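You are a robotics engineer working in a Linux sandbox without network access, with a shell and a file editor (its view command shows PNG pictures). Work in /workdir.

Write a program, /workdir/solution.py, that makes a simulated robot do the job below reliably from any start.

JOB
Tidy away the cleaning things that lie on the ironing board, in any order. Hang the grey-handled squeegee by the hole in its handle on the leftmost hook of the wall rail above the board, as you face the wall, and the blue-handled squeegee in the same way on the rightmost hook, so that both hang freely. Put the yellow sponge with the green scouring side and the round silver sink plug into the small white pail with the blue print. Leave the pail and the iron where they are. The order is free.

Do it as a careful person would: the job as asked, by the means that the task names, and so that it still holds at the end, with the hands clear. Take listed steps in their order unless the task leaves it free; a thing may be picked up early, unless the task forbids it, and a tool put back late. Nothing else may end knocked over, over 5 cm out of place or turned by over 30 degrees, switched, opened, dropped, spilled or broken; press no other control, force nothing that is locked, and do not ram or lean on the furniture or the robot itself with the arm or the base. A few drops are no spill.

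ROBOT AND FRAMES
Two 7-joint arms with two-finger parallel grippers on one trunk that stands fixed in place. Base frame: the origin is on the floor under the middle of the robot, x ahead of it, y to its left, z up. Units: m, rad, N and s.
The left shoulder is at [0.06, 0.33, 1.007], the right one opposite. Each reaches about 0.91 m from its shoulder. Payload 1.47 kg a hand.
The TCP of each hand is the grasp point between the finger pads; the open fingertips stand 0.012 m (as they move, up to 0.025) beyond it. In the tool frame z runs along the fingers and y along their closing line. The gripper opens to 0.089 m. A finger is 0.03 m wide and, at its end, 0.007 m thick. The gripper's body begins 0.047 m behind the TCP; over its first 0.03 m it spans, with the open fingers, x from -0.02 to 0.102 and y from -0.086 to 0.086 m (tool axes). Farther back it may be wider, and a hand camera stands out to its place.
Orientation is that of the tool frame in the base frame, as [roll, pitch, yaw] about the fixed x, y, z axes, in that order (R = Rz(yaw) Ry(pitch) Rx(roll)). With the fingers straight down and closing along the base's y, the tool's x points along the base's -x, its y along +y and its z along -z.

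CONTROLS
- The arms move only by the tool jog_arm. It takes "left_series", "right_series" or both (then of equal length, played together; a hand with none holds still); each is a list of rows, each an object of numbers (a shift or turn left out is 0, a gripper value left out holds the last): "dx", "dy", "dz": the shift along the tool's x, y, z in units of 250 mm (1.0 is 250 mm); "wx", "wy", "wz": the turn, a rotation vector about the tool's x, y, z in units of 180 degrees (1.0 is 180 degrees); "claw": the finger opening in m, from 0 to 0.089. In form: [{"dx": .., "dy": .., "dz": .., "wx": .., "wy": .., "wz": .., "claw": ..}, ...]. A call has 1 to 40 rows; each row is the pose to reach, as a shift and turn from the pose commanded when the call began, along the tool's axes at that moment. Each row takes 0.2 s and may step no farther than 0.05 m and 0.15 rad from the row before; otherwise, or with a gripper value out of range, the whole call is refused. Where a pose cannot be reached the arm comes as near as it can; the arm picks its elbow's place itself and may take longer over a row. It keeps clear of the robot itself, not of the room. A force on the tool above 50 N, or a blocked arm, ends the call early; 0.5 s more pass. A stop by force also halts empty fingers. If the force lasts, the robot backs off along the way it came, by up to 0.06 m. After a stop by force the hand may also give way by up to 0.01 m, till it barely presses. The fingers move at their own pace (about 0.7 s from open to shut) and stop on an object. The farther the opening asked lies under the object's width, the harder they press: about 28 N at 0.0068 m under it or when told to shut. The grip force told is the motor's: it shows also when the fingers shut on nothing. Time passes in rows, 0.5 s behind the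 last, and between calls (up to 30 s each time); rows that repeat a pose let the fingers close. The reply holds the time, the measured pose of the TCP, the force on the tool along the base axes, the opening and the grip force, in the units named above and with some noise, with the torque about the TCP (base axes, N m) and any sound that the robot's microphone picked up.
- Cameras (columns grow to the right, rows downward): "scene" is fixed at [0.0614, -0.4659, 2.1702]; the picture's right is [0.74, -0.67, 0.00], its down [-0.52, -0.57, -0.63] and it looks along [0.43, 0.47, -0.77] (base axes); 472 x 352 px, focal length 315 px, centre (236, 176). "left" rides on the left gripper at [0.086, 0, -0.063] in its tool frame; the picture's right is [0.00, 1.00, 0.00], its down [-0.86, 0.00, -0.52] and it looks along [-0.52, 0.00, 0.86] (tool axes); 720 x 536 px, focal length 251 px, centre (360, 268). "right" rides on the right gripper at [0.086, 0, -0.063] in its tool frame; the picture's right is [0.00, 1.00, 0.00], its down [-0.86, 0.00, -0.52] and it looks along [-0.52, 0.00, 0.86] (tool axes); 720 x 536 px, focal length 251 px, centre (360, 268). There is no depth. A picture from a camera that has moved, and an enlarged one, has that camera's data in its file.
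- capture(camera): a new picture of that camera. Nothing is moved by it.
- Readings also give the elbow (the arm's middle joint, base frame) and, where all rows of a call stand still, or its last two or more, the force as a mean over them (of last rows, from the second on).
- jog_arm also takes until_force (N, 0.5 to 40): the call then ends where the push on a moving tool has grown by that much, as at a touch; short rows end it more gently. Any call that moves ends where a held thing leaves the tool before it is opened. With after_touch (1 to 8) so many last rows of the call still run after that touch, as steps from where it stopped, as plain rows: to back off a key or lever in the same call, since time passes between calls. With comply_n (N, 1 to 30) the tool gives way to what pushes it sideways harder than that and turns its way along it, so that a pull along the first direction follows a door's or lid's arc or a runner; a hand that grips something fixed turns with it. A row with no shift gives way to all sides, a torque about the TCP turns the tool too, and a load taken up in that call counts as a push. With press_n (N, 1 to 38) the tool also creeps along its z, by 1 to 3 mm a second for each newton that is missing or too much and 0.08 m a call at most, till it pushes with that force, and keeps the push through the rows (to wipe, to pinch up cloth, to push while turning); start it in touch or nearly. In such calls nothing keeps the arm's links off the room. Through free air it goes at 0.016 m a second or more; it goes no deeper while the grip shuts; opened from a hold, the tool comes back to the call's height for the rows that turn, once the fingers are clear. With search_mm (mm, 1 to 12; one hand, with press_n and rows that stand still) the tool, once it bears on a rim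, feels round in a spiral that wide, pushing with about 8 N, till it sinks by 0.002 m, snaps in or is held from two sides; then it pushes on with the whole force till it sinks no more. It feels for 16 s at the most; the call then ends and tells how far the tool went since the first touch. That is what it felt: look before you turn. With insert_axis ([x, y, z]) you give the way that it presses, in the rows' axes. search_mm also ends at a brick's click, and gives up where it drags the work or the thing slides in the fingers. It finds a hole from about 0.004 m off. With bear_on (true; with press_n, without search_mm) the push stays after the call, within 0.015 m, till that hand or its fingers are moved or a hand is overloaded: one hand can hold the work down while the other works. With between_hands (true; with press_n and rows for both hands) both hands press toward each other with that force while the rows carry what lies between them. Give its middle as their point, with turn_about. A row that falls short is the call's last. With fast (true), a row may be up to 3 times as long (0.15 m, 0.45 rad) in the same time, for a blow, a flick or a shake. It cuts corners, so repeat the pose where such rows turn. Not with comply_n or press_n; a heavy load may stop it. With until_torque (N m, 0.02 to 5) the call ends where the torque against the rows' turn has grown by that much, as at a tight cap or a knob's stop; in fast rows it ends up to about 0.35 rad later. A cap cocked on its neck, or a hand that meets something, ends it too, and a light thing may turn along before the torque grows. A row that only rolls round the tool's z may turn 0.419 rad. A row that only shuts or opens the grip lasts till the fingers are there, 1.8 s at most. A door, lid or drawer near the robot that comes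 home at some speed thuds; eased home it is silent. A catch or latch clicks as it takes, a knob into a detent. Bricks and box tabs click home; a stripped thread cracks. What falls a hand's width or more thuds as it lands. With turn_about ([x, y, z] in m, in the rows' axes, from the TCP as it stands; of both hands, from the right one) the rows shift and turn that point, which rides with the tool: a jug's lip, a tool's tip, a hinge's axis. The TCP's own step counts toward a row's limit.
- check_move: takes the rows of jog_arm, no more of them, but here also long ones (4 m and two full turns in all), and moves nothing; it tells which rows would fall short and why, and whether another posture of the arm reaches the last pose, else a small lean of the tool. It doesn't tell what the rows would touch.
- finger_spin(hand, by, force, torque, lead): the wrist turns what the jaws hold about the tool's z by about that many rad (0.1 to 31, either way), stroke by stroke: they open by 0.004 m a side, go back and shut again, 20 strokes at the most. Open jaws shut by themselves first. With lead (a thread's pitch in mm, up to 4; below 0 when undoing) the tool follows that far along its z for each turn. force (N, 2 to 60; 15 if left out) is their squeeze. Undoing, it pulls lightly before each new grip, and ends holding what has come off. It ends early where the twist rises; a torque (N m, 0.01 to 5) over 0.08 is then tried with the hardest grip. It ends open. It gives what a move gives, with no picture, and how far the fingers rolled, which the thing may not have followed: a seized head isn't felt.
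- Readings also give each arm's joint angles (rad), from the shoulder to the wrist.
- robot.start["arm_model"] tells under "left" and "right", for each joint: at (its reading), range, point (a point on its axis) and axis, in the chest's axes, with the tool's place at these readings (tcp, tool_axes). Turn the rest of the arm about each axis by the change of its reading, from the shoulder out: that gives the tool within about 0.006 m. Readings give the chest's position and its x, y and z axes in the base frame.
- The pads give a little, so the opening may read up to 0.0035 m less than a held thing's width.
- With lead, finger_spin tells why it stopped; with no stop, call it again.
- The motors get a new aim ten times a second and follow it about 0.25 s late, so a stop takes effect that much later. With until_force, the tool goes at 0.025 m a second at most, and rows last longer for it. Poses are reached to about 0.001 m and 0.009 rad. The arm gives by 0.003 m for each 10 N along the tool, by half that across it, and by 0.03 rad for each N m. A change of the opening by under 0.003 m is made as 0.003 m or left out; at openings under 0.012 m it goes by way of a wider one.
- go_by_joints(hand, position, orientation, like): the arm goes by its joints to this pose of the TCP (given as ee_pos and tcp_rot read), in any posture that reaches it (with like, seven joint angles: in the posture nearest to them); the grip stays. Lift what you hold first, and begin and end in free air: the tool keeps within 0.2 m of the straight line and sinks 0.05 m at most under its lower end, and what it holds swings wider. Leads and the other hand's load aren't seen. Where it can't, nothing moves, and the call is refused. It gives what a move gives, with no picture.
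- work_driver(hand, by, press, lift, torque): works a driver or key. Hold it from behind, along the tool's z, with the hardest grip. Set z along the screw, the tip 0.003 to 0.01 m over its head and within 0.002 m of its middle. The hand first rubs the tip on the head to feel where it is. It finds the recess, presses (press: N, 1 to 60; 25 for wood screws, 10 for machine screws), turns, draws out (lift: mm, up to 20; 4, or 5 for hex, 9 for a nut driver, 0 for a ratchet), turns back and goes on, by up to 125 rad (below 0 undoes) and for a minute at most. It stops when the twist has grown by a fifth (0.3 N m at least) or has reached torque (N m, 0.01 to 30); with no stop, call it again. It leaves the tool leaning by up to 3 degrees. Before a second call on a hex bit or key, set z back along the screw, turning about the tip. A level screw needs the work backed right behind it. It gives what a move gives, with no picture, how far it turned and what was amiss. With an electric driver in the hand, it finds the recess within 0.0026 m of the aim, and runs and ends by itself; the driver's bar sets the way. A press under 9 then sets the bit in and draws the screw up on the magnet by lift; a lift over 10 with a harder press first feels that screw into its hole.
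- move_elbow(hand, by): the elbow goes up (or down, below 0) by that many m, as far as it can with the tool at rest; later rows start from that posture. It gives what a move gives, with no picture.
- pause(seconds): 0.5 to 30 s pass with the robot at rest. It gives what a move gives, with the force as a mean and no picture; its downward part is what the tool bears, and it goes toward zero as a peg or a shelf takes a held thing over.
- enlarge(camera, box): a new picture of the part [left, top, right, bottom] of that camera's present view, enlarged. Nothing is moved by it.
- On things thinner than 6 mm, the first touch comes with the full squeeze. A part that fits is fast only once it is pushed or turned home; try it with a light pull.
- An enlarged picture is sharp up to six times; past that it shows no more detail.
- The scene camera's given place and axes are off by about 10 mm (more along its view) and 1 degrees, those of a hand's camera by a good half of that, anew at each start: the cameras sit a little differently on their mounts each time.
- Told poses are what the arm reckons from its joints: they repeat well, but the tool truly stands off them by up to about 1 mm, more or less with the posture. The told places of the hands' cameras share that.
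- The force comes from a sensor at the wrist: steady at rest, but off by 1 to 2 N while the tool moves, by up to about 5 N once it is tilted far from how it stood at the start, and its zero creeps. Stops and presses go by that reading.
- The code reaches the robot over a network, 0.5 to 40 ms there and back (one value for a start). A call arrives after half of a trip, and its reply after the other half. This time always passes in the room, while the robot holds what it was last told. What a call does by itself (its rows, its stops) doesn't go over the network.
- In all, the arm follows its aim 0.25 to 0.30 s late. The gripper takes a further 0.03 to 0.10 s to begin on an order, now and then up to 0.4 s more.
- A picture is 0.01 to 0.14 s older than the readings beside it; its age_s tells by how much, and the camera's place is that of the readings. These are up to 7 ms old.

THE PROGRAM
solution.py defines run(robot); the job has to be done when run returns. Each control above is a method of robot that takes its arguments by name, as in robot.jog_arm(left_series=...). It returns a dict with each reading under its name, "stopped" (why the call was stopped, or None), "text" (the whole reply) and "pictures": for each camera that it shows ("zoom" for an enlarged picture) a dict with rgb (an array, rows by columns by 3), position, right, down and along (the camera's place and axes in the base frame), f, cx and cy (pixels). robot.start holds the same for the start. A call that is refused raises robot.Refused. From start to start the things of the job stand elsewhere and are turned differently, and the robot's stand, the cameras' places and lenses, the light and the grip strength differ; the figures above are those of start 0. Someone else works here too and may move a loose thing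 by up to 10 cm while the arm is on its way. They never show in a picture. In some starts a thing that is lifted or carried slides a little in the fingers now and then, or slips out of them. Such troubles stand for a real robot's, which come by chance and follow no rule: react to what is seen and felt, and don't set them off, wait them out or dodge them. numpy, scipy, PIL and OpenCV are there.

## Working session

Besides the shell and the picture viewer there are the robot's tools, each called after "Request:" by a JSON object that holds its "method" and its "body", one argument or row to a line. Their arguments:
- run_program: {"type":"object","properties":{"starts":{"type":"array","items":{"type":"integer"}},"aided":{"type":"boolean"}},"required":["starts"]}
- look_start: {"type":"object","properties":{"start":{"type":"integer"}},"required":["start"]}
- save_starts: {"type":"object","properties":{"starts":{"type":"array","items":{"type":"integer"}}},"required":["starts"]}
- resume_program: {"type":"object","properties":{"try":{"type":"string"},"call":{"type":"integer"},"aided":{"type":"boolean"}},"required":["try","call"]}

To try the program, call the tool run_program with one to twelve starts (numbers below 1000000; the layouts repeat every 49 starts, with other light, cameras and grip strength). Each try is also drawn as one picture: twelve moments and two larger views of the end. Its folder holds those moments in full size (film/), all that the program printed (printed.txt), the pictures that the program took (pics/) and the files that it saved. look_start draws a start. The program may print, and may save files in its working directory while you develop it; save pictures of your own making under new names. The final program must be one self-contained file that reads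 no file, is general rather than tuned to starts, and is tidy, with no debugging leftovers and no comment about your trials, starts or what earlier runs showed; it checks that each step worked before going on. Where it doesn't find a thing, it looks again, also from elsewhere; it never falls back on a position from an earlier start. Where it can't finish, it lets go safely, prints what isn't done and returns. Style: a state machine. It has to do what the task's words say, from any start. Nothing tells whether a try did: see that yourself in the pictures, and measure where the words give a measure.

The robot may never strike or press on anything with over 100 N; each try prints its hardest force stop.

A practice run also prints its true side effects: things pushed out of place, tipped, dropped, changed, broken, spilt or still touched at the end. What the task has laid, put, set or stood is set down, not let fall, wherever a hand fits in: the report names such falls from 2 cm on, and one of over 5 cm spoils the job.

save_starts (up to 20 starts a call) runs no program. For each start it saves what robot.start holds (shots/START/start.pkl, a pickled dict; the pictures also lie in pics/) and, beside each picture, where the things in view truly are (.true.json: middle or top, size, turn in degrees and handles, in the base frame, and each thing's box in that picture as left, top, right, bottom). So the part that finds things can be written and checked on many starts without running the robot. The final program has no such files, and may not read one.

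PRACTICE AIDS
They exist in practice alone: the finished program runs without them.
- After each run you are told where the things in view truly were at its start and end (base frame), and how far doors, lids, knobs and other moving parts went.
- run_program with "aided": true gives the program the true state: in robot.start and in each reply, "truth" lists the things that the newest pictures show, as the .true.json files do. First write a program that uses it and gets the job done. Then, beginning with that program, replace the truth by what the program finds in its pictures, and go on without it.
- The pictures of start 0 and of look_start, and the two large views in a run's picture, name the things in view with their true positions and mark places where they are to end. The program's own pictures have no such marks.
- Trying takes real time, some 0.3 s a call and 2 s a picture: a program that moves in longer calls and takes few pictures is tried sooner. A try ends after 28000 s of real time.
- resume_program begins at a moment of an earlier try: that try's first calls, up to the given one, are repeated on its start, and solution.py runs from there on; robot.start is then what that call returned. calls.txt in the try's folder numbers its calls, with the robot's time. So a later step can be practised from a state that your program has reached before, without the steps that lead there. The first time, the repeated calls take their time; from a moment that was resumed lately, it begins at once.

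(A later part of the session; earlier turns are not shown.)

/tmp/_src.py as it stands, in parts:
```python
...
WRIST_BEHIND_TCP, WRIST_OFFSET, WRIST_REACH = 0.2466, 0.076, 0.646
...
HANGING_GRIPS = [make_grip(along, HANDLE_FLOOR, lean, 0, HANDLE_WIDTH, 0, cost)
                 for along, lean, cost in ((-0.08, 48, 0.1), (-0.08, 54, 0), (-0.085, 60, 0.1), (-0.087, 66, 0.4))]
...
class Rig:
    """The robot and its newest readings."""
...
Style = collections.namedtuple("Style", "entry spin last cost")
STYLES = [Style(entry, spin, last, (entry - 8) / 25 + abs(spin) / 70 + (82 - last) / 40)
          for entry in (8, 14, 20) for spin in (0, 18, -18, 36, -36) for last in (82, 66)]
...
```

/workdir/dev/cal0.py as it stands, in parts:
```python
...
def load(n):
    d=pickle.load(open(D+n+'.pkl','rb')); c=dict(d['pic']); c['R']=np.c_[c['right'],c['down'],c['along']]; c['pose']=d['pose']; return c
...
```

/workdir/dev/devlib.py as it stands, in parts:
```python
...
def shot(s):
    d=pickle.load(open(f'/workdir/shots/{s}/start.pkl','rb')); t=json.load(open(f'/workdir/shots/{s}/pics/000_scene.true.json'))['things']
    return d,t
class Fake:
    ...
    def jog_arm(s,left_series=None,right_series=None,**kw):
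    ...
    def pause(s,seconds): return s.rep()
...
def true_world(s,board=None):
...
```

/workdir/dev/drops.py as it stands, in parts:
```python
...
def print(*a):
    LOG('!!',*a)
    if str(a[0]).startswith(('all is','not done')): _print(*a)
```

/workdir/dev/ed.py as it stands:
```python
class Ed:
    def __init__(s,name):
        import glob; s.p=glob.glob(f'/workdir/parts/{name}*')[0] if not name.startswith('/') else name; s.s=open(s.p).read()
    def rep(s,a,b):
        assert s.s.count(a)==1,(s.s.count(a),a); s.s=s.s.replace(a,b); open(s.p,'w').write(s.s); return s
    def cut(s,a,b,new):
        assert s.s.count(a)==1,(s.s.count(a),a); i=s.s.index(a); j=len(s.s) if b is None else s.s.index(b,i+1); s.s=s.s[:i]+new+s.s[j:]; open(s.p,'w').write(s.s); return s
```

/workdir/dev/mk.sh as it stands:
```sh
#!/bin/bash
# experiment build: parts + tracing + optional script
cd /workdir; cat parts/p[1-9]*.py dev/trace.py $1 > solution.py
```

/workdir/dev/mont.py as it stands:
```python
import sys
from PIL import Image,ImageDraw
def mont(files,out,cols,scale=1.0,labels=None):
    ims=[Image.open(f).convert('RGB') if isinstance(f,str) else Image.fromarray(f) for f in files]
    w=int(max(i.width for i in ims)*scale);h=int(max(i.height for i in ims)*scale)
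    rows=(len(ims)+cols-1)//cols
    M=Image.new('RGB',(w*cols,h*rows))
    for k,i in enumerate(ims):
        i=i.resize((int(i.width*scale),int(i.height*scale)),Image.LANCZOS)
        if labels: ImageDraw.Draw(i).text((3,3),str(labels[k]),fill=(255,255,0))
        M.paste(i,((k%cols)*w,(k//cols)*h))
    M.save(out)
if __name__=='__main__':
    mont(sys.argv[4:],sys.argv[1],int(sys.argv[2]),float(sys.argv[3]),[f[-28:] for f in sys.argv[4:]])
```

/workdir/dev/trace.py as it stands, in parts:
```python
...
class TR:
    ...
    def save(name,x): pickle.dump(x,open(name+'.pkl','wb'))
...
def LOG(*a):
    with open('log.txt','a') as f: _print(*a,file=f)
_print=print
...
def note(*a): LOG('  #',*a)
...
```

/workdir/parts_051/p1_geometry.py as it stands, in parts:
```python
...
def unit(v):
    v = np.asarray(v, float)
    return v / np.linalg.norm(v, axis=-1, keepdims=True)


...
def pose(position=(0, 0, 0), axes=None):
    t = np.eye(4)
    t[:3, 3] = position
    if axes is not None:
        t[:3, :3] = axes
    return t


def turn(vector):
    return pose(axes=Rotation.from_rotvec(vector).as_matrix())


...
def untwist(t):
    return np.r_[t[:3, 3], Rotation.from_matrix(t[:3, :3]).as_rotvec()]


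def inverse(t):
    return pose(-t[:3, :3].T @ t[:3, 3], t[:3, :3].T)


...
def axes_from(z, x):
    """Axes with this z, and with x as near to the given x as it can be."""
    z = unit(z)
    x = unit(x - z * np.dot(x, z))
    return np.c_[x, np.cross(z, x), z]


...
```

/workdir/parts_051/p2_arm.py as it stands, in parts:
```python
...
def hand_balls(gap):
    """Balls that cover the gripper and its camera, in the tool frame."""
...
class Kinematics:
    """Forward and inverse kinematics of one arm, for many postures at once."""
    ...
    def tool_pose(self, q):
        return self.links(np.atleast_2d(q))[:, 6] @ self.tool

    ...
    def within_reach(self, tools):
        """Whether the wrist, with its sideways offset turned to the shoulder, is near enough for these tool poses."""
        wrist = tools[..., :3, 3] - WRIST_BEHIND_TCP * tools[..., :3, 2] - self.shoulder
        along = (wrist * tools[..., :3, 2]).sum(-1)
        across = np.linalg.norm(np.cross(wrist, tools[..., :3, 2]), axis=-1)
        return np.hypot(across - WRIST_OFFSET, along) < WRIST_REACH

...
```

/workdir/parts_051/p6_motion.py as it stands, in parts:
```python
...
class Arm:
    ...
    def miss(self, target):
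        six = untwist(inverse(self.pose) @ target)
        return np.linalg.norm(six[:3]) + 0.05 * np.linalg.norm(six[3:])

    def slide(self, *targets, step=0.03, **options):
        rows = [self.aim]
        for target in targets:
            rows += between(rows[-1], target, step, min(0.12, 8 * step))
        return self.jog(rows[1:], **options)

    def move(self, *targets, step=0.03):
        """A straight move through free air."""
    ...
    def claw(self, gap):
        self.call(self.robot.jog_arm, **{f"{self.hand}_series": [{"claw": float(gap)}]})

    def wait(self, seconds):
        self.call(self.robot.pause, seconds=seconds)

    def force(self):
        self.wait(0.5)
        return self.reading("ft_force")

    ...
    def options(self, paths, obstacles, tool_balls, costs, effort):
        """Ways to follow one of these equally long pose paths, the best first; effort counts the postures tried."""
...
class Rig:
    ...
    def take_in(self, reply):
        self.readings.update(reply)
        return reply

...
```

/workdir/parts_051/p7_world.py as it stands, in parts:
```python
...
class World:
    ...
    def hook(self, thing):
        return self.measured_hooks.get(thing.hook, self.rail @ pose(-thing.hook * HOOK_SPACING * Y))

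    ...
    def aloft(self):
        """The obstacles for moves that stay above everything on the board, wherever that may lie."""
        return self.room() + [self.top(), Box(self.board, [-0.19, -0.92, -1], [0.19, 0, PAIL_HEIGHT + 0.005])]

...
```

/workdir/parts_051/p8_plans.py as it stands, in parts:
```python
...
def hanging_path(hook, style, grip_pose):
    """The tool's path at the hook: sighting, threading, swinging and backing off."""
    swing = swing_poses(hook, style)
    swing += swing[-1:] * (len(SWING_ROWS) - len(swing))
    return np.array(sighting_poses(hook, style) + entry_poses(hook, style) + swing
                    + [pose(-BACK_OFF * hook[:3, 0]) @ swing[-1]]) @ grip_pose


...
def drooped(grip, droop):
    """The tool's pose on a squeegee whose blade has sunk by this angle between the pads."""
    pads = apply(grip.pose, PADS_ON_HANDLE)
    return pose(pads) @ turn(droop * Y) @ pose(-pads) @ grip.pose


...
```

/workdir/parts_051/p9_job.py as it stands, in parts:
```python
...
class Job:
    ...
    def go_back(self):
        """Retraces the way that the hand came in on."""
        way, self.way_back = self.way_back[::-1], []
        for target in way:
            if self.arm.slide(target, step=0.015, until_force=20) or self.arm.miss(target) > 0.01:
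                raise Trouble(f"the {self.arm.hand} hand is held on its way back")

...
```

```bash
cd /workdir && cat > solution.py <<'E'
def run(robot):
    print(" | ".join(l for l in robot.start["text"].splitlines() if not l.startswith(("right", "chest"))))
E
python - <<'E'
import sys; sys.path.insert(0,'dev')
from devlib import *
d='runs/051_start509/pics/'
def cam(n):
    c=json.load(open(glob.glob(d+f'{n}_*.json')[0])); c=c.get('camera',c) if isinstance(c.get('camera'),dict) else c
    return pose(c['position'],axes_from(c['along'],np.array(c['right'],float)))
c=json.load(open(d+'000_left.json')); c=c.get('camera',c) if isinstance(c.get('camera'),dict) else c
M=inverse(pose([0.3274,0.3299,1.2298],Rotation.from_euler('xyz',[np.pi,0,np.pi]).as_matrix()))@pose(c['position'],axes_from(c['along'],np.array(c['right'],float)))
for n in (553,556,559,565,569,573,578,582,587,593,605):
    T=cam(n)@inverse(M); print(n,T[:3,3],T[:3,2])
print(Rotation.from_euler('xyz',[-1.064,-1.416,-2.315]).as_matrix()[:,2])
E
sed -n '503,536p' runs/051_start509/calls.txt | awk '{printf "%s:%s ",$1,substr($4,1,3)}'
```

```text
553 [0.6884 0.2107 1.4927] [ 0.9514 -0.2829  0.1212]
556 [0.7008 0.2819 1.5612] [ 0.9489 -0.3152  0.0124]
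559 [0.7253 0.2815 1.5625] [ 0.9557 -0.2907 -0.0461]
565 [0.7248 0.2814 1.5571] [ 0.954  -0.2904 -0.074 ]
569 [0.7243 0.2811 1.5546] [ 0.9534 -0.2901 -0.0832]
573 [0.7258 0.281  1.552 ] [ 0.9519 -0.2921 -0.0928]
578 [0.7252 0.2817 1.5497] [ 0.9501 -0.2932 -0.1069]
582 [0.727  0.2815 1.5465] [ 0.95   -0.2927 -0.1089]
587 [0.728  0.2812 1.5443] [ 0.9492 -0.2908 -0.1198]
593 [0.7319 0.2801 1.5321] [ 0.9603 -0.2765 -0.0364]
605 [0.6542 0.2819 1.5323] [ 0.9471 -0.2813 -0.1545]
[ 0.968  -0.2395  0.0748]
503:enl 504:jog 505:pau 506:enl 507:jog 508:pau 509:enl 510:jog 511:pau 512:jog 513:pau 514:pau 515:enl 516:jog 517:pau 518:pau 519:enl 520:jog 521:pau 522:pau 523:enl 524:jog 525:pau 526:pau 527:enl 528:jog 529:pau 530:pau 531:enl 532:jog 533:jog 534:pau 535:pau 536:enl 
```

Request:
{"method": "resume_program", "body": {
  "try": "051_start509",
  "call": 544
}}

```text
start 509: the program ran to its end; ended at 808 s after 0 calls; force stops 0; side effects: squeegee is still touched; picture: runs/053_start509/film.png
truly, at the start (base frame, m): plug middle [0.457, -0.076, 0.893], turned 168.0 degrees; yogurt pail middle [0.68, -0.03, 0.937], turned -90.0 degrees; squeegee middle [0.546, 0.261, 0.892], turned -154.0 degrees; left laundry hook rail hook top [0.84, 0.25, 1.555], turned -90.0 degrees; squeegee middle [0.581, -0.262, 0.892], turned 6.0 degrees; right laundry hook rail hook top [0.84, -0.25, 1.555], turned -90.0 degrees; sponge middle [0.49, 0.05, 0.895], turned 0.0 degrees; iron heat dial middle [0.625, 0.499, 0.939], turned to 0.0 degrees (shut 0.0, open 270.0)
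truly, at the end (base frame, m): yogurt pail middle [0.681, -0.03, 0.937], turned -90.0 degrees; squeegee middle [0.76, 0.27, 1.525], turned 77.0 degrees; left laundry hook rail hook top [0.84, 0.25, 1.555], turned -90.0 degrees; squeegee middle [0.835, -0.25, 1.472], turned 89.0 degrees; right laundry hook rail hook top [0.84, -0.25, 1.555], turned -90.0 degrees
truly, parts that move: iron heat dial turns from 0 (shut) to 270 (open) degrees: 0 at the start, 0 to 0 on the way, 0 at the end
clock: 807.8 | left_ee_pos: [0.731, 0.2757, 1.5275] | left_tcp_rot: [-1.19, -1.424, -2.185] | left_ft_force: [-8.5, 2.5, 5.7] | left_ft_torque: [-0.27, -0.39, -0.08] | left_finger_gap: 0.0282 | left_finger_force: 27.6 | left_joint angles: [-0.436, 0.281, 0.677, 1.079, 0.12, 0.222, -0.428] | left_elbow: [0.183, 0.3512, 1.2772] | left joints allow a turn about the tool's z of: [3.142, -3.84]
```

```bash
cd /workdir && cat > solution.py <<'E'
def run(robot):
    def show(tag, r):
        print(tag, r["left_ee_pos"], r["left_ft_force"], r["left_joint angles"], [l for l in r["text"].splitlines() if not l.startswith(("right", "chest", "left_", "clock", "left joints"))])
    show("start", robot.start)
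    show("pause", robot.pause(seconds=3))
    show("open", robot.jog_arm(left_series=[{"claw": 0.053}]))
    show("pause", robot.pause(seconds=2))
    show("back40", robot.jog_arm(left_series=[{"dz": -0.08}, {"dz": -0.16}]))
    show("x+10", robot.jog_arm(left_series=[{"dx": 0.04}]))
    show("x-10", robot.jog_arm(left_series=[{"dx": -0.04}]))
E
python - <<'E'
import sys; sys.path.insert(0,'dev')
from devlib import *
k=Kinematics(shot(19)[0],'left'); q=np.array([-0.461, 0.278, 0.709, 1.101, 0.148, 0.187, -0.461]); T=k.tool_pose(q)[0]
J=np.array([untwist(inverse(T)@k.tool_pose(q+1e-5*e)[0])/1e-5*[1,1,1,.3,.3,.3] for e in np.eye(7)]).T
u,s,v=np.linalg.svd(J); print(T[:3,3],s,u[:,-1]); print(k.limits.T)
E
```

```text
[0.731  0.2754 1.5276] [1.1075 0.9654 0.4563 0.1895 0.0998 0.0453] [-0.4365 -0.1185 -0.6173 -0.4928  0.4072  0.0753]
[[-3.0543 -2.0246 -3.0543 -0.0524 -3.0543 -1.6581 -3.0543]
 [ 3.0543  2.0595  3.0543  3.1591  3.0543  3.1067  3.0543]]
```

Request:
{"method": "resume_program", "body": {
  "try": "051_start509",
  "call": 544
}}

```text
start 509: the program ran to its end; ended at 819 s after 6 calls; force stops 0; side effects: squeegee is still touched; picture: runs/054_start509/film.png
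truly, at the start (base frame, m): plug middle [0.457, -0.076, 0.893], turned 168.0 degrees; yogurt pail middle [0.68, -0.03, 0.937], turned -90.0 degrees; squeegee middle [0.546, 0.261, 0.892], turned -154.0 degrees; left laundry hook rail hook top [0.84, 0.25, 1.555], turned -90.0 degrees; squeegee middle [0.581, -0.262, 0.892], turned 6.0 degrees; right laundry hook rail hook top [0.84, -0.25, 1.555], turned -90.0 degrees; sponge middle [0.49, 0.05, 0.895], turned 0.0 degrees; iron heat dial middle [0.625, 0.499, 0.939], turned to 0.0 degrees (shut 0.0, open 270.0)
truly, at the end (base frame, m): yogurt pail middle [0.681, -0.03, 0.937], turned -90.0 degrees; squeegee middle [0.761, 0.27, 1.525], turned 76.0 degrees; left laundry hook rail hook top [0.84, 0.25, 1.555], turned -90.0 degrees; squeegee middle [0.835, -0.25, 1.472], turned 89.0 degrees; right laundry hook rail hook top [0.84, -0.25, 1.555], turned -90.0 degrees
truly, parts that move: iron heat dial turns from 0 (shut) to 270 (open) degrees: 0 at the start, 0 to 0 on the way, 0 at the end
start [0.731, 0.2757, 1.5275] [-8.5, 2.5, 5.7] [-0.436, 0.281, 0.677, 1.079, 0.12, 0.222, -0.428] []
pause [0.731, 0.2755, 1.5275] [-7.3, 2.0, 7.1] [-0.433, 0.279, 0.672, 1.08, 0.115, 0.222, -0.422] []
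open [0.731, 0.2755, 1.5276] [-0.1, 0.5, -1.8] [-0.435, 0.276, 0.672, 1.082, 0.119, 0.222, -0.422] []
pause [0.731, 0.2755, 1.5275] [0.2, 0.6, -1.7] [-0.435, 0.276, 0.672, 1.082, 0.119, 0.222, -0.422] []
back40 [0.7013, 0.2839, 1.5136] [0.1, 0.3, -0.3] [-0.665, 0.112, 0.82, 1.286, 0.436, 0.206, -0.646] []
x+10 [0.701, 0.2833, 1.5224] [0.0, 0.3, -1.7] [-0.634, 0.127, 0.792, 1.246, 0.363, 0.232, -0.579] []
x-10 [0.7012, 0.2844, 1.5136] [0.8, 0.3, -0.5] [-0.663, 0.11, 0.817, 1.286, 0.438, 0.206, -0.646] []
```

```bash
cd /workdir && cat > solution.py <<'E'
def run(robot):
    def show(tag, r):
        print(tag, r["left_ee_pos"], r["left_ft_force"], r["left_joint angles"], [l for l in r["text"].splitlines() if not l.startswith(("right", "chest", "left_", "clock", "left joints"))])
    print(robot.check_move(left_series=[{"dx": 0.0}, {"dx": -0.02}, {"dx": -0.06}])["text"][:500])
    show("open", robot.jog_arm(left_series=[{"claw": 0.053}]))
    show("z-1", robot.jog_arm(left_series=[{"dz": -0.004}]))
    show("z-1 x5", robot.jog_arm(left_series=[{"dz": -0.004}] * 5))
    for k in range(4):
        show("z-6", robot.jog_arm(left_series=[{"dz": -0.024}]))
    show("z+26", robot.jog_arm(left_series=[{"dz": 0.05}, {"dz": 0.104}]))
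E
```

```text
(no output)
```

Request:
{"method": "resume_program", "body": {
  "try": "051_start509",
  "call": 544
}}

```text
start 509: the program ran to its end; ended at 816 s after 9 calls; force stops 1, the hardest at 59 N; side effects: none; picture: runs/055_start509/film.png
truly, at the start (base frame, m): plug middle [0.457, -0.076, 0.893], turned 168.0 degrees; yogurt pail middle [0.68, -0.03, 0.937], turned -90.0 degrees; squeegee middle [0.546, 0.261, 0.892], turned -154.0 degrees; left laundry hook rail hook top [0.84, 0.25, 1.555], turned -90.0 degrees; squeegee middle [0.581, -0.262, 0.892], turned 6.0 degrees; right laundry hook rail hook top [0.84, -0.25, 1.555], turned -90.0 degrees; sponge middle [0.49, 0.05, 0.895], turned 0.0 degrees; iron heat dial middle [0.625, 0.499, 0.939], turned to 0.0 degrees (shut 0.0, open 270.0)
truly, at the end (base frame, m): yogurt pail middle [0.681, -0.03, 0.937], turned -90.0 degrees; squeegee middle [0.835, 0.25, 1.472], turned 86.0 degrees; left laundry hook rail hook top [0.84, 0.25, 1.555], turned -90.0 degrees; squeegee middle [0.835, -0.25, 1.472], turned 89.0 degrees; right laundry hook rail hook top [0.84, -0.25, 1.555], turned -90.0 degrees
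truly, parts that move: iron heat dial turns from 0 (shut) to 270 (open) degrees: 0 at the start, 0 to 0 on the way, 0 at the end
every row is in reach
open [0.731, 0.2757, 1.5276] [0.1, 0.6, -1.8] [-0.438, 0.278, 0.677, 1.082, 0.124, 0.223, -0.429] []
z-1 [0.7385, 0.2748, 1.5146] [-0.4, 0.5, -1.5] [-0.428, 0.288, 0.665, 1.087, 0.112, 0.234, -0.421] []
z-1 x5 [0.738, 0.2751, 1.5138] [0.1, 0.4, -1.8] [-0.433, 0.283, 0.668, 1.096, 0.117, 0.23, -0.424] []
z-6 [0.7347, 0.2754, 1.5158] [11.0, -2.4, 4.7] [-0.452, 0.269, 0.682, 1.112, 0.136, 0.223, -0.438] []
z-6 [0.7336, 0.2745, 1.5166] [30.8, -6.3, 17.2] [-0.461, 0.26, 0.689, 1.124, 0.147, 0.213, -0.442] []
z-6 [0.7335, 0.2741, 1.5165] [2.2, -0.6, -1.8] [-0.452, 0.265, 0.684, 1.124, 0.138, 0.202, -0.433] ['stops so far: 1, the hardest at 59 N', 'stopped in row 1 (left hand): the force on the tool passed its limit at 59 N (the readings are from after the stop); the commanded pose is now the measured one']
z-6 [0.7254, 0.2774, 1.517] [0.3, 0.7, -2.3] [-0.503, 0.23, 0.719, 1.166, 0.195, 0.197, -0.475] ['stops so far: 1, the hardest at 59 N']
z+26 [0.7495, 0.2707, 1.5198] [-0.3, 0.4, -1.6] [-0.346, 0.351, 0.613, 0.991, 0.037, 0.246, -0.368] ['stops so far: 1, the hardest at 59 N']
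```

```bash
cd /workdir && ls runs/053_start509/film | tail -3; python - <<'E'
from PIL import Image
im=Image.open('/workdir/runs/053_start509/film.png'); print(im.size); im.crop((0,im.height-400,im.width,im.height)).save('/workdir/view/a.png')
E
```

```text
09_808s.png
10_808s.png
11_808s.png
(1280, 1000)
```

View /workdir/view/a.png

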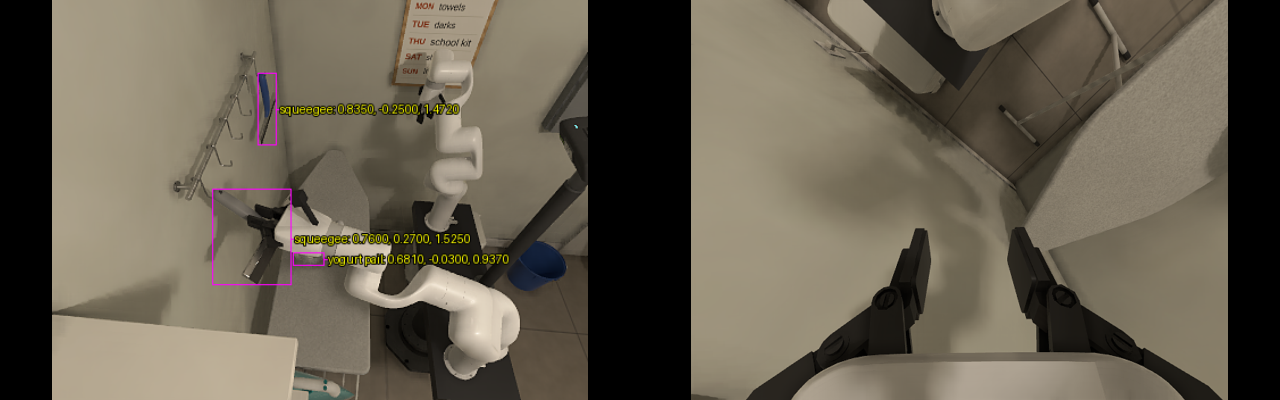

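```bash
cd /workdir && cp final_051.py solution.py; grep -rhoi "[^|]\{0,120\}\(out of reach\|fell short\|falls short\|commanded pose\)[^|]\{0,160\}" runs/*/log.txt runs/*/printed.txt 2>/dev/null | grep -v "not seen or\|left the tool\|did not get there" | sed 's/[0-9.-]\+/N/g' | sort | uniq -c | sort -rn | head -12 | cut -c1-330; echo; grep -n "jog" dev/trace.py | cut -c1-260; grep -rh "MISS\|miss " runs/0[2-4]*/log.txt | cut -c1-200 | head -12
```

```text
     40    stopped: stopped in row N (right hand): the force on the tool changed by as much as was asked; the commanded pose now lies on the row's line, as far along as the tool got
     28 s way: stopped (right hand): the force on the tool passed its limit at N N (the readings are from after the stop); the commanded pose is now the measured one
     21    stopped: stopped in row N (left hand): the force on the tool changed by as much as was asked; the commanded pose now lies on the row's line, as far along as the tool got
     18 opped: stopped (right hand): the force on the tool passed its limit at N N (the readings are from after the stop); the commanded pose is now the measured one
      6 opped in row N (right hand): the force on the tool passed its limit at N N (the readings are from after the stop); the commanded pose is now the measured one
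      3  way: stopped (right hand): the force on the tool passed its limit at N N (the readings are from after the stop); the commanded pose is now the measured one
      2 pped: stopped (right hand): the force on the tool passed its limit at N N (the readings are from after the stop); the commanded pose is now the measured one
      2 pped in row N (right hand): the force on the tool passed its limit at N N (the readings are from after the stop); the commanded pose is now the measured one
      2 N [ N N  N] qN N r N None ['right hand out of reach, approached as far as the arm can: row N (row N: the arm is stretched; short by N m and N rad)', "right joints allow a turn about the tool's z of: [N
      1 topped stopped (right hand): the force on the tool passed its limit at N N (the readings are from after the stop); the commanded pose is now the measured one
      1 topped in row N (left hand): the force on the tool passed its limit at N N (the readings are from after the stop); the commanded pose is now the measured one']
      1 the right arm was stopped on its way: stopped (right hand): the arm was blocked; the commanded pose is now the measured one

18:    def jogged(arm,pred,plan,n):
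19:        d=posture_distance(arm.q,pred); LOG('    jog',n,'pred %.2f plan %.2f'%(d,posture_distance(arm.q,plan)),*((pred.round(2),arm.q.round(2)) if d>0.2 else ()))
```

```bash
cd /workdir && cat > solution.py <<'E'
def run(robot):
    def show(tag, r):
        print(tag, r["left_ee_pos"], r["left_tcp_rot"], r["left_ft_force"], r["left_ft_torque"], [l for l in r["text"].splitlines() if not l.startswith(("right", "chest", "left_", "clock", "left joints"))])
    show("start", robot.start)
    show("pause", robot.pause(seconds=1))
    show("tiny", robot.jog_arm(left_series=[{"dx": 0.002}]))
    show("tiny", robot.jog_arm(left_series=[{"dx": -0.002}] * 4))
    show("open", robot.jog_arm(left_series=[{"claw": 0.053}]))
    show("z-1", robot.jog_arm(left_series=[{"dz": -0.004}]))
E
```

```text
(no output)
```

Request:
{"method": "resume_program", "body": {
  "try": "051_start509",
  "call": 532
}}

```text
start 509: the program ran to its end; ended at 801 s after 5 calls; force stops 0; side effects: none; picture: runs/056_start509/film.png
truly, at the start (base frame, m): plug middle [0.457, -0.076, 0.893], turned 168.0 degrees; yogurt pail middle [0.68, -0.03, 0.937], turned -90.0 degrees; squeegee middle [0.546, 0.261, 0.892], turned -154.0 degrees; left laundry hook rail hook top [0.84, 0.25, 1.555], turned -90.0 degrees; squeegee middle [0.581, -0.262, 0.892], turned 6.0 degrees; right laundry hook rail hook top [0.84, -0.25, 1.555], turned -90.0 degrees; sponge middle [0.49, 0.05, 0.895], turned 0.0 degrees; iron heat dial middle [0.625, 0.499, 0.939], turned to 0.0 degrees (shut 0.0, open 270.0)
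truly, at the end (base frame, m): plug middle [0.706, -0.017, 0.897], turned -132.0 degrees; yogurt pail middle [0.681, -0.03, 0.937], turned -90.0 degrees; squeegee middle [0.836, 0.251, 1.472], turned 83.0 degrees; left laundry hook rail hook top [0.84, 0.25, 1.555], turned -90.0 degrees; squeegee middle [0.835, -0.25, 1.472], turned 89.0 degrees; right laundry hook rail hook top [0.84, -0.25, 1.555], turned -90.0 degrees; sponge middle [0.683, -0.032, 0.919], turned -150.0 degrees
truly, parts that move: iron heat dial turns from 0 (shut) to 270 (open) degrees: 0 at the start, 0 to 0 on the way, 0 at the end; pail handle turns from 0 (shut) to 200 (open) degrees: -0 at the start, -0 to -0 on the way, -0 at the end
start [0.727, 0.282, 1.5471] [-2.398, -1.416, -1.048] [-3.4, 1.8, -3.7] [-0.07, -0.17, -0.03] []
pause [0.727, 0.2819, 1.5471] [-2.396, -1.416, -1.047] [-3.1, 1.7, -3.4] [-0.06, -0.17, -0.02] []
tiny [0.727, 0.2817, 1.5474] [-2.389, -1.415, -1.054] [-2.9, 1.8, -3.3] [-0.08, -0.2, -0.02] []
tiny [0.727, 0.2818, 1.5473] [-2.391, -1.416, -1.052] [-3.4, 1.9, -3.5] [-0.08, -0.21, -0.02] []
open [0.7281, 0.2808, 1.5465] [-2.393, -1.414, -1.051] [0.0, 0.6, -1.6] [-0.09, -0.24, -0.08] []
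z-1 [0.7274, 0.2807, 1.5462] [-2.4, -1.414, -1.044] [0.1, 0.7, -1.7] [-0.08, -0.27, -0.08] []
```

```bash
cd /workdir && cp final_051.py solution.py; sed -n '527,536p' runs/051_start509/calls.txt | tr '\n' ';'; echo; ls runs/051_start509/pics | grep png | awk -F_ '$1>570 && $1<600' | tr '\n' ' '; python - <<'E'
import glob,re
n=0
for f in sorted(glob.glob('/workdir/runs/0[345]*/calls.txt')):
    c=[l.split() for l in open(f)]; s=''.join(x[3][0] for x in c)
    n+=len(re.findall('(?=ejppe)',s))
    hits=[(m.start()+2,round(float(c[m.start()+1][1])-float(c[m.start()][1]),1),round(float(c[m.start()+2][1])-float(c[m.start()+1][1]),1)) for m in re.finditer('(?<=jpp)ejjp',s)]
    if hits: print(f.split('/')[-2],hits)
print(n)
E
grep -n "note(" parts/p9*.py | cut -c1-200
```

```text
527 791.0 s enlarge;528 792.3 s jog_arm;529 793.3 s pause;530 794.9 s pause;531 794.9 s enlarge;532 795.9 s jog_arm;533 796.7 s jog_arm;534 797.7 s pause;535 799.2 s pause;536 799.2 s enlarge;
573_zoom.png 578_zoom.png 582_zoom.png 587_zoom.png 593_zoom.png 031_start132 [(234, 1.6, 0.7), (239, 1.2, 1.0)]
037_start213 [(463, 7.2, 0.7)]
039_start293 [(250, 6.2, 0.7)]
041_start317 [(243, 4.8, 0.8)]
041_start320 [(354, 6.5, 0.7)]
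041_start328 [(326, 5.8, 0.7)]
042_start300 [(498, 6.2, 0.8)]
042_start333 [(728, 7.7, 0.8)]
045_start384 [(318, 6.0, 0.7)]
046_start404 [(252, 9.4, 0.8)]
046_start422 [(531, 5.1, 0.8), (586, 1.4, 0.8)]
046_start433 [(209, 6.3, 0.8)]
050_start300 [(498, 6.2, 0.8)]
051_start493 [(445, 8.1, 0.8)]
051_start508 [(259, 4.5, 0.7)]
051_start509 [(338, 6.9, 1.5), (532, 1.0, 0.8), (543, 1.5, 1.0)]
051_start531 [(194, 6.1, 0.7), (348, 5.2, 0.7)]
052_start509 [(338, 6.9, 1.5), (532, 1.0, 0.8)]
053_start509 [(338, 6.9, 1.5), (532, 1.0, 0.8)]
054_start509 [(338, 6.9, 1.5), (532, 1.0, 0.8), (543, 1.5, 1.0)]
055_start509 [(338, 6.9, 1.5), (532, 1.0, 0.8)]
056_start509 [(338, 6.9, 1.5)]
2009
208:        note("gap", arm.gap, arm.reading("finger_force"))
289:        note("left", left, arm.reading("ft_force"))
306:        note(self.style, arm.q)
497:        note("held", arm.gap, arm.reading("finger_force"))
524:            note("guide", push.round(1), (self.aside @ self.hook[:3, :3] * 1000).round(1), ((inverse(self.hook) @ arm.pose @ self.held)[:3, 3] * 1e3).round(1), ((inverse(self.hook) @ squeegee)[:3,
```

```bash
cd /workdir && cat > dev/misslog.py <<'E'


_jog2=Arm.jog
def _jl(self,targets,**o):
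    a=self.aim; p=self.pose; r=_jog2(self,targets,**o)
    if TR.tag in('thread','swing','recover') or (self.miss(targets[-1])>0.005 and not r):
        LOG('   JOG',TR.tag,len(targets),'cmd',(untwist(inverse(a)@targets[-1])*1e3).round(1),'did',(untwist(inverse(p)@self.pose)*1e3).round(1),'miss %.1f'%(1e3*self.miss(targets[-1])),[l for l in self.rig.readings["text"].splitlines() if not l.startswith(("right_","chest","left_","clock","left joints","right joints"))])
    return r
Arm.jog=_jl
E
bash dev/mk.sh dev/misslog.py
```

```text
(no output)
```

Request:
{"method": "run_program", "body": {
  "starts": [509],
  "aided": false
}}

```text
start 509: the program ran to its end; ended at 981 s after 657 calls; force stops 0; side effects: none; picture: runs/057_start509/film.png
truly, at the start (base frame, m): plug middle [0.457, -0.076, 0.893], turned 168.0 degrees; yogurt pail middle [0.68, -0.03, 0.937], turned -90.0 degrees; squeegee middle [0.546, 0.261, 0.892], turned -154.0 degrees; left laundry hook rail hook top [0.84, 0.25, 1.555], turned -90.0 degrees; squeegee middle [0.581, -0.262, 0.892], turned 6.0 degrees; right laundry hook rail hook top [0.84, -0.25, 1.555], turned -90.0 degrees; sponge middle [0.49, 0.05, 0.895], turned 0.0 degrees; iron heat dial middle [0.625, 0.499, 0.939], turned to 0.0 degrees (shut 0.0, open 270.0)
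truly, at the end (base frame, m): plug middle [0.707, -0.014, 0.897], turned -132.0 degrees; yogurt pail middle [0.681, -0.03, 0.937], turned -90.0 degrees; squeegee middle [0.835, 0.25, 1.472], turned 89.0 degrees; left laundry hook rail hook top [0.84, 0.25, 1.555], turned -90.0 degrees; squeegee middle [0.835, -0.25, 1.472], turned 90.0 degrees; right laundry hook rail hook top [0.84, -0.25, 1.555], turned -90.0 degrees; sponge middle [0.687, -0.028, 0.921], turned -150.0 degrees
truly, parts that move: iron heat dial turns from 0 (shut) to 270 (open) degrees: 0 at the start, 0 to 0 on the way, 0 at the end; pail handle turns from 0 (shut) to 200 (open) degrees: -0 at the start, -0 to -0 on the way, -0 at the end
sight_hook: the left arm finds no free way
sight_hook: the left arm finds no free way
sight_hook: the left arm finds no free way
sight_hook: the left arm finds no free way
sight_hook: the left arm finds no free way
sight_hook: the left arm finds no free way
sight_hook: the left arm finds no free way
sight_hook: the left arm finds no free way
grasp: the right hand did not get there: stopped in row 5 (right hand): the held thing left the tool; the commanded pose is now the measured one
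the blue squeegee has slipped from the hand
grasp: the right hand did not get there: stopped in row 3 (right hand): the held thing left the tool; the commanded pose is now the measured one
the blue squeegee has slipped from the hand
all is tidied away
```

```bash
cd /workdir && cp final_051.py solution.py; L=runs/057_start509/log.txt; grep "^> approach\|Style\|# hook\|# calib" $L | cut -c1-150; awk '/^> grasp/{g=1} g&&/# handle/{print; g=0}' $L; grep JOG $L | awk '{for(i=1;i<=NF;i++) if($i=="miss") print $(i+1)}' | tr '\n' ' '; grep JOG $L | grep -v "miss [0-2]\.\|\[\]$" | head -5 | cut -c1-300
```

```text
  # calibration 571 6 [ -6.    1.2  -8.7   5.2  -2.   10.7 879.2] 0.12
  # calibration 615 6 [ -3.7   2.1  -5.5  -0.4  -2.1 -10.3 879.5] 0.11
> approach t=133 call 88 sink plug right lean 18 cost 0.5 
> approach t=192 call 117 sponge right lean -12 cost 1.8 
> approach t=247 call 146 grey squeegee left lean 0 cost 8.3 shift
> approach t=321 call 180 grey squeegee left lean 66 cost 3.8 
> approach t=391 call 221 grey squeegee left lean 66 cost 3.5 
> approach t=466 call 273 grey squeegee left lean 66 cost 3.7 
  # Style(entry=20, spin=0, last=66, cost=0.88) [ 0.185 -0.03  -0.19   1.541 -0.187 -0.017  0.168]
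  # hook [0.8397 0.2495 1.555 ] [ 0.1 -1.9  1.2] 0.29
> approach t=592 call 391 blue squeegee right lean 0 cost 7.8 shift
> approach t=681 call 441 blue squeegee right lean 0 cost 7.9 shift
> approach t=746 call 474 blue squeegee right lean 66 cost 3.5 
> approach t=818 call 519 blue squeegee right lean 66 cost 3.7 
  # Style(entry=20, spin=0, last=66, cost=0.88) [ 0.827  0.056 -0.649  1.337 -1.36   0.206  1.37 ]
  # hook [ 0.8409 -0.2492  1.5545] [ 1.  -0.6  0.7] 0.25
  # handle [-3.3 -0.5  1.1  7.6 36.8 -3.2] 0.33
  # handle [-4.2  2.5  1.5  0.6 38.2 29.6] 0.33
  # handle [ -1.4   0.3   5.5  -8.9 -28.3   3.7] 0.32
  # handle [ 1.   2.1 -0.8  4.6 39.7 20.7] 0.41
1.2 0.7 0.9 0.5 0.6 0.5 0.4 1.1 0.9 0.6 0.8 0.8 0.9 1.3 1.5 0.8 0.8 3.0 1.9 1.9 1.2 0.8 0.2 0.8 0.9 0.9 0.9 0.7 0.8 0.7 1.1 1.3 1.0 1.4 1.3 1.3 1.0 1.5 1.1 1.2 1.3 2.0 1.7 1.1 1.0 1.6 1.3 1.3 
```

```bash
cd /workdir && cat > /tmp/t.py <<'E'
import sys; sys.path.insert(0,'/workdir/dev')
from devlib import *
w=true_world(19); rig=Rig(Fake(shot(19)[0])); arm=rig.arms['left']; th=w.things[2]; hook=w.hook(th); k=arm.kin
def need(tools):
    wrist = tools[..., :3, 3] - WRIST_BEHIND_TCP * tools[..., :3, 2] - k.shoulder
    along = (wrist * tools[..., :3, 2]).sum(-1); across = np.linalg.norm(np.cross(wrist, tools[..., :3, 2]), axis=-1)
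    return np.hypot(across - WRIST_OFFSET, along)
for g,name in ((HANGING_GRIPS[2],60),(HANGING_GRIPS[3],66)):
  for d in(-0.08,-0.04,0,0.04,0.08,0.12,0.17):
    paths=np.array([hanging_path(hook,s,drooped(g,d)) for s in STYLES]); n=need(paths)
    o=arm.options(paths,w.aloft(),hand_balls(0.029),[s.cost for s in STYLES],2500)
    b=n.max(1).argmin()
    print(name,d,'reach',n.max(1).min().round(3),'at step',n[b].argmax(),'styles in reach',(n.max(1)<WRIST_REACH).sum(),'options',len(o),(STYLES[o[0].index],round(o[0].cost,2)) if o else '')
print(need(hanging_path(hook,Style(20,0,66,0),HANGING_GRIPS[3].pose)).round(3))
g=HANGING_GRIPS[3]; print((untwist(g.pose@inverse(drooped(g,0.04)))*1e3).round(1))
E
OMP_NUM_THREADS=1 python /tmp/t.py; for f in runs/04[2-5]*/log.txt; do awk '/^> approach/{l=$0} /^> grasp/{g=1} g&&/# handle/{n=split(l,a," "); for(i=1;i<=n;i++) if(a[i]=="lean") printf "%s ", a[i+1]; print; g=0}' $f; done | sort | awk '{gsub(/[][]/," "); print $1,$4,$6,$8}' | awk '{s[$1]=s[$1]" "$4} END{for(k in s) print k":"s[k]}'
```

```text
60 -0.08 reach 0.643 at step 4 styles in reach 2 options 7 (Style(entry=20, spin=0, last=66, cost=0.88), np.float64(2.02))
60 -0.04 reach 0.65 at step 4 styles in reach 0 options 0 
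60 0 reach 0.657 at step 9 styles in reach 0 options 0 
60 0.04 reach 0.665 at step 9 styles in reach 0 options 0 
60 0.08 reach 0.673 at step 9 styles in reach 0 options 0 
60 0.12 reach 0.682 at step 9 styles in reach 0 options 0 
60 0.17 reach 0.693 at step 9 styles in reach 0 options 0 
66 -0.08 reach 0.627 at step 4 styles in reach 4 options 0 
66 -0.04 reach 0.632 at step 4 styles in reach 4 options 8 (Style(entry=20, spin=0, last=66, cost=0.88), np.float64(2.15))
66 0 reach 0.638 at step 4 styles in reach 4 options 10 (Style(entry=20, spin=0, last=66, cost=0.88), np.float64(1.74))
66 0.04 reach 0.644 at step 4 styles in reach 2 options 3 (Style(entry=20, spin=0, last=66, cost=0.88), np.float64(2.04))
66 0.08 reach 0.651 at step 9 styles in reach 0 options 0 
66 0.12 reach 0.658 at step 9 styles in reach 0 options 0 
66 0.17 reach 0.669 at step 9 styles in reach 0 options 0 
[0.544 0.549 0.561 0.621 0.638 0.634 0.632 0.633 0.635 0.637 0.635 0.634 0.613 0.599 0.59  0.588 0.592 0.601 0.602 0.602 0.602 0.538]
[  0.2   0.    3.5   0.  -40.    0. ]
54: 18.3 13. 2. 7.5 18.8
60: 47. -3.4 11.5 23.5 41.7 11.2 -18.7 23.1 20.8 42.4 15.1 -1.2 10.8 41.3 34. 5.9
66: 31.1 -34.3 -8.6 32.9 18.9 31.2 32.6 267.7 65.1 17. 18. 31.2 7.2 18.6 9.8 23.6 22.9
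```

```bash
cd /workdir && cat parts/p[1-9]*.py dev/trace.py > solution.py; cat >> solution.py <<'E'

def run(robot):
    arm=Rig(robot).arms['left']; k=arm.kin; A=arm.pose; d=unit([0.1,0.25,1.0])
    T0=pose(A[:3,3]+[0,0,0.25])@turn(-1.0*Y)@pose(axes=A[:3,:3]); arm.move(T0)
    s=0
    while k.within_reach(pose((s+0.001)*d)@T0): s+=0.001
    cmd=pose((s-0.008)*d)@T0; arm.move(cmd)
    for step in [4,4,2,2,2,3,3,-3,-3,-4,-10,-10,45,-45]:
        new=pose(step/1000*d)@cmd; six=untwist(inverse(cmd)@new)/0.25; cmd=new
        r=arm.rig.take_in(robot.jog_arm(left_series=[dict(dx=six[0],dy=six[1],dz=six[2])]))
        _print(step,'behind %.1f'%((cmd-arm.pose)[:3,3]@d*1e3),'q4',arm.q[3],[l[10:200] for l in r["text"].splitlines() if not l.startswith(("right","chest","left_","clock","left joints"))])
E
grep -n "_print" dev/trace.py | head -2
```

```text
5:np.set_printoptions(precision=4,suppress=True,linewidth=200)
21:    with open('log.txt','a') as f: _print(*a,file=f)
```

Request:
{"method": "run_program", "body": {
  "starts": [19],
  "aided": true
}}

```text
start 19: the program ran to its end; ended at 17 s after 16 calls; force stops 0; side effects: none; picture: runs/058_start19/film.png
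truly, at the start (base frame, m): plug middle [0.457, -0.076, 0.893], turned 168.0 degrees; yogurt pail middle [0.68, -0.03, 0.937], turned -90.0 degrees; squeegee middle [0.546, 0.261, 0.892], turned -154.0 degrees; left laundry hook rail hook top [0.84, 0.25, 1.555], turned -90.0 degrees; squeegee middle [0.581, -0.262, 0.892], turned 6.0 degrees; right laundry hook rail hook top [0.84, -0.25, 1.555], turned -90.0 degrees; sponge middle [0.49, 0.05, 0.895], turned 0.0 degrees; iron heat dial middle [0.625, 0.499, 0.939], turned to 0.0 degrees (shut 0.0, open 270.0)
truly, at the end (base frame, m): plug middle [0.457, -0.076, 0.893], turned 168.0 degrees; yogurt pail middle [0.68, -0.03, 0.937], turned -90.0 degrees; squeegee middle [0.546, 0.261, 0.892], turned -154.0 degrees; left laundry hook rail hook top [0.84, 0.25, 1.555], turned -90.0 degrees; squeegee middle [0.581, -0.262, 0.892], turned 6.0 degrees; right laundry hook rail hook top [0.84, -0.25, 1.555], turned -90.0 degrees; sponge middle [0.49, 0.05, 0.895], turned 0.0 degrees
truly, parts that move: iron heat dial turns from 0 (shut) to 270 (open) degrees: 0 at the start, 0 to 0 on the way, 0 at the end
4 behind -0.2 q4 0.602 []
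4 behind -0.1 q4 0.478 []
2 behind -0.1 q4 0.354 []
2 behind 1.3 q4 0.38 []
2 behind 1.8 q4 0.368 []
3 behind 4.2 q4 0.368 []
3 behind 5.9 q4 0.396 []
-3 behind 6.5 q4 0.559 []
-3 behind 6.2 q4 0.632 []
-4 behind 6.4 q4 0.705 []
-10 behind 6.7 q4 0.848 []
-10 behind 6.2 q4 0.951 []
45 behind 22.1 q4 0.468 ['out of reach, approached as far as the arm can: row 1 (row 1: the arm is stretched; short by 0.016 m and 0.0 rad)']
-45 behind 22.0 q4 1.086 []
```

```bash
cd /workdir && python - <<'E'
import sys; sys.path.insert(0,'dev')
from ed import Ed
e=Ed('p6')
e.rep('''        """One row for each pose; returns why the arm stopped early, or None."""
''','''        """One row for each pose; returns why the arm stopped early, or None.

        After a stop, and at the end of its reach, the robot takes the pose that it got to for its new aim.
        """
''')
e.rep('''            fell_short = "out of reach" in self.rig.readings["text"] or self.miss(batch[-1]) > 0.006
            self.aim = self.pose if stopped or fell_short else batch[-1]
''','''            stretched = self.q[3] < STRETCHED + 0.05 and self.miss(batch[-1]) > 0.002
            self.aim = self.pose if stopped or stretched or "out of reach" in self.rig.readings["text"] else batch[-1]
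''')
e.rep('''        stopped = self.slide(*targets, step=step)
        if not stopped and self.miss(targets[-1]) > 0.006:
            stopped = self.slide(targets[-1], step=step)
''','''        for rest in (targets, targets[-1:]):
            stopped = self.slide(*rest, step=step)
            if stopped or self.miss(targets[-1]) < 0.006:
                break
            self.aim = self.pose
''')
e.rep('''            self.move(pose(FEELING_STEP * way) @ self.aim)
            if (unloaded - self.force()) @ way > force:
''','''            if self.slide(pose(FEELING_STEP * way) @ self.aim) or (unloaded - self.force()) @ way > force:
''')
e=Ed('p9')
e.rep('''            arm.move(pose(self.aside) @ squeegee @ inverse(self.held), step=0.006)
''','''            target = pose(self.aside) @ squeegee @ inverse(self.held)
            stopped = arm.slide(target, step=0.006)
''')
e.rep("wedged = abs(push[2]) > slack + 2\n","wedged = stopped or arm.miss(target) > 0.006 or abs(push[2]) > slack + 2\n")
e.rep('''        self.way_back, thing.frame, thing.hung = [], None, True
        self.arm.move(pose(-BACK_OFF * self.hook[:3, 0]) @ self.arm.aim, step=0.012)
        self.arm.wait(2)
''','''        thing.frame, thing.hung = None, True
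        self.way_back = [pose(-BACK_OFF * self.hook[:3, 0]) @ self.arm.aim]
        self.arm.claw(OPEN)
        self.go_back()
        self.arm.wait(1)
''')
E
bash dev/final.sh; cp solution.py final_059.py; grep -c "note(\|TR\.\|truth\|pickle" solution.py
```

```text
UNDEFINED top self
unused local seek {'total'}
write-only attrs set()
1979 lines ok
0
```

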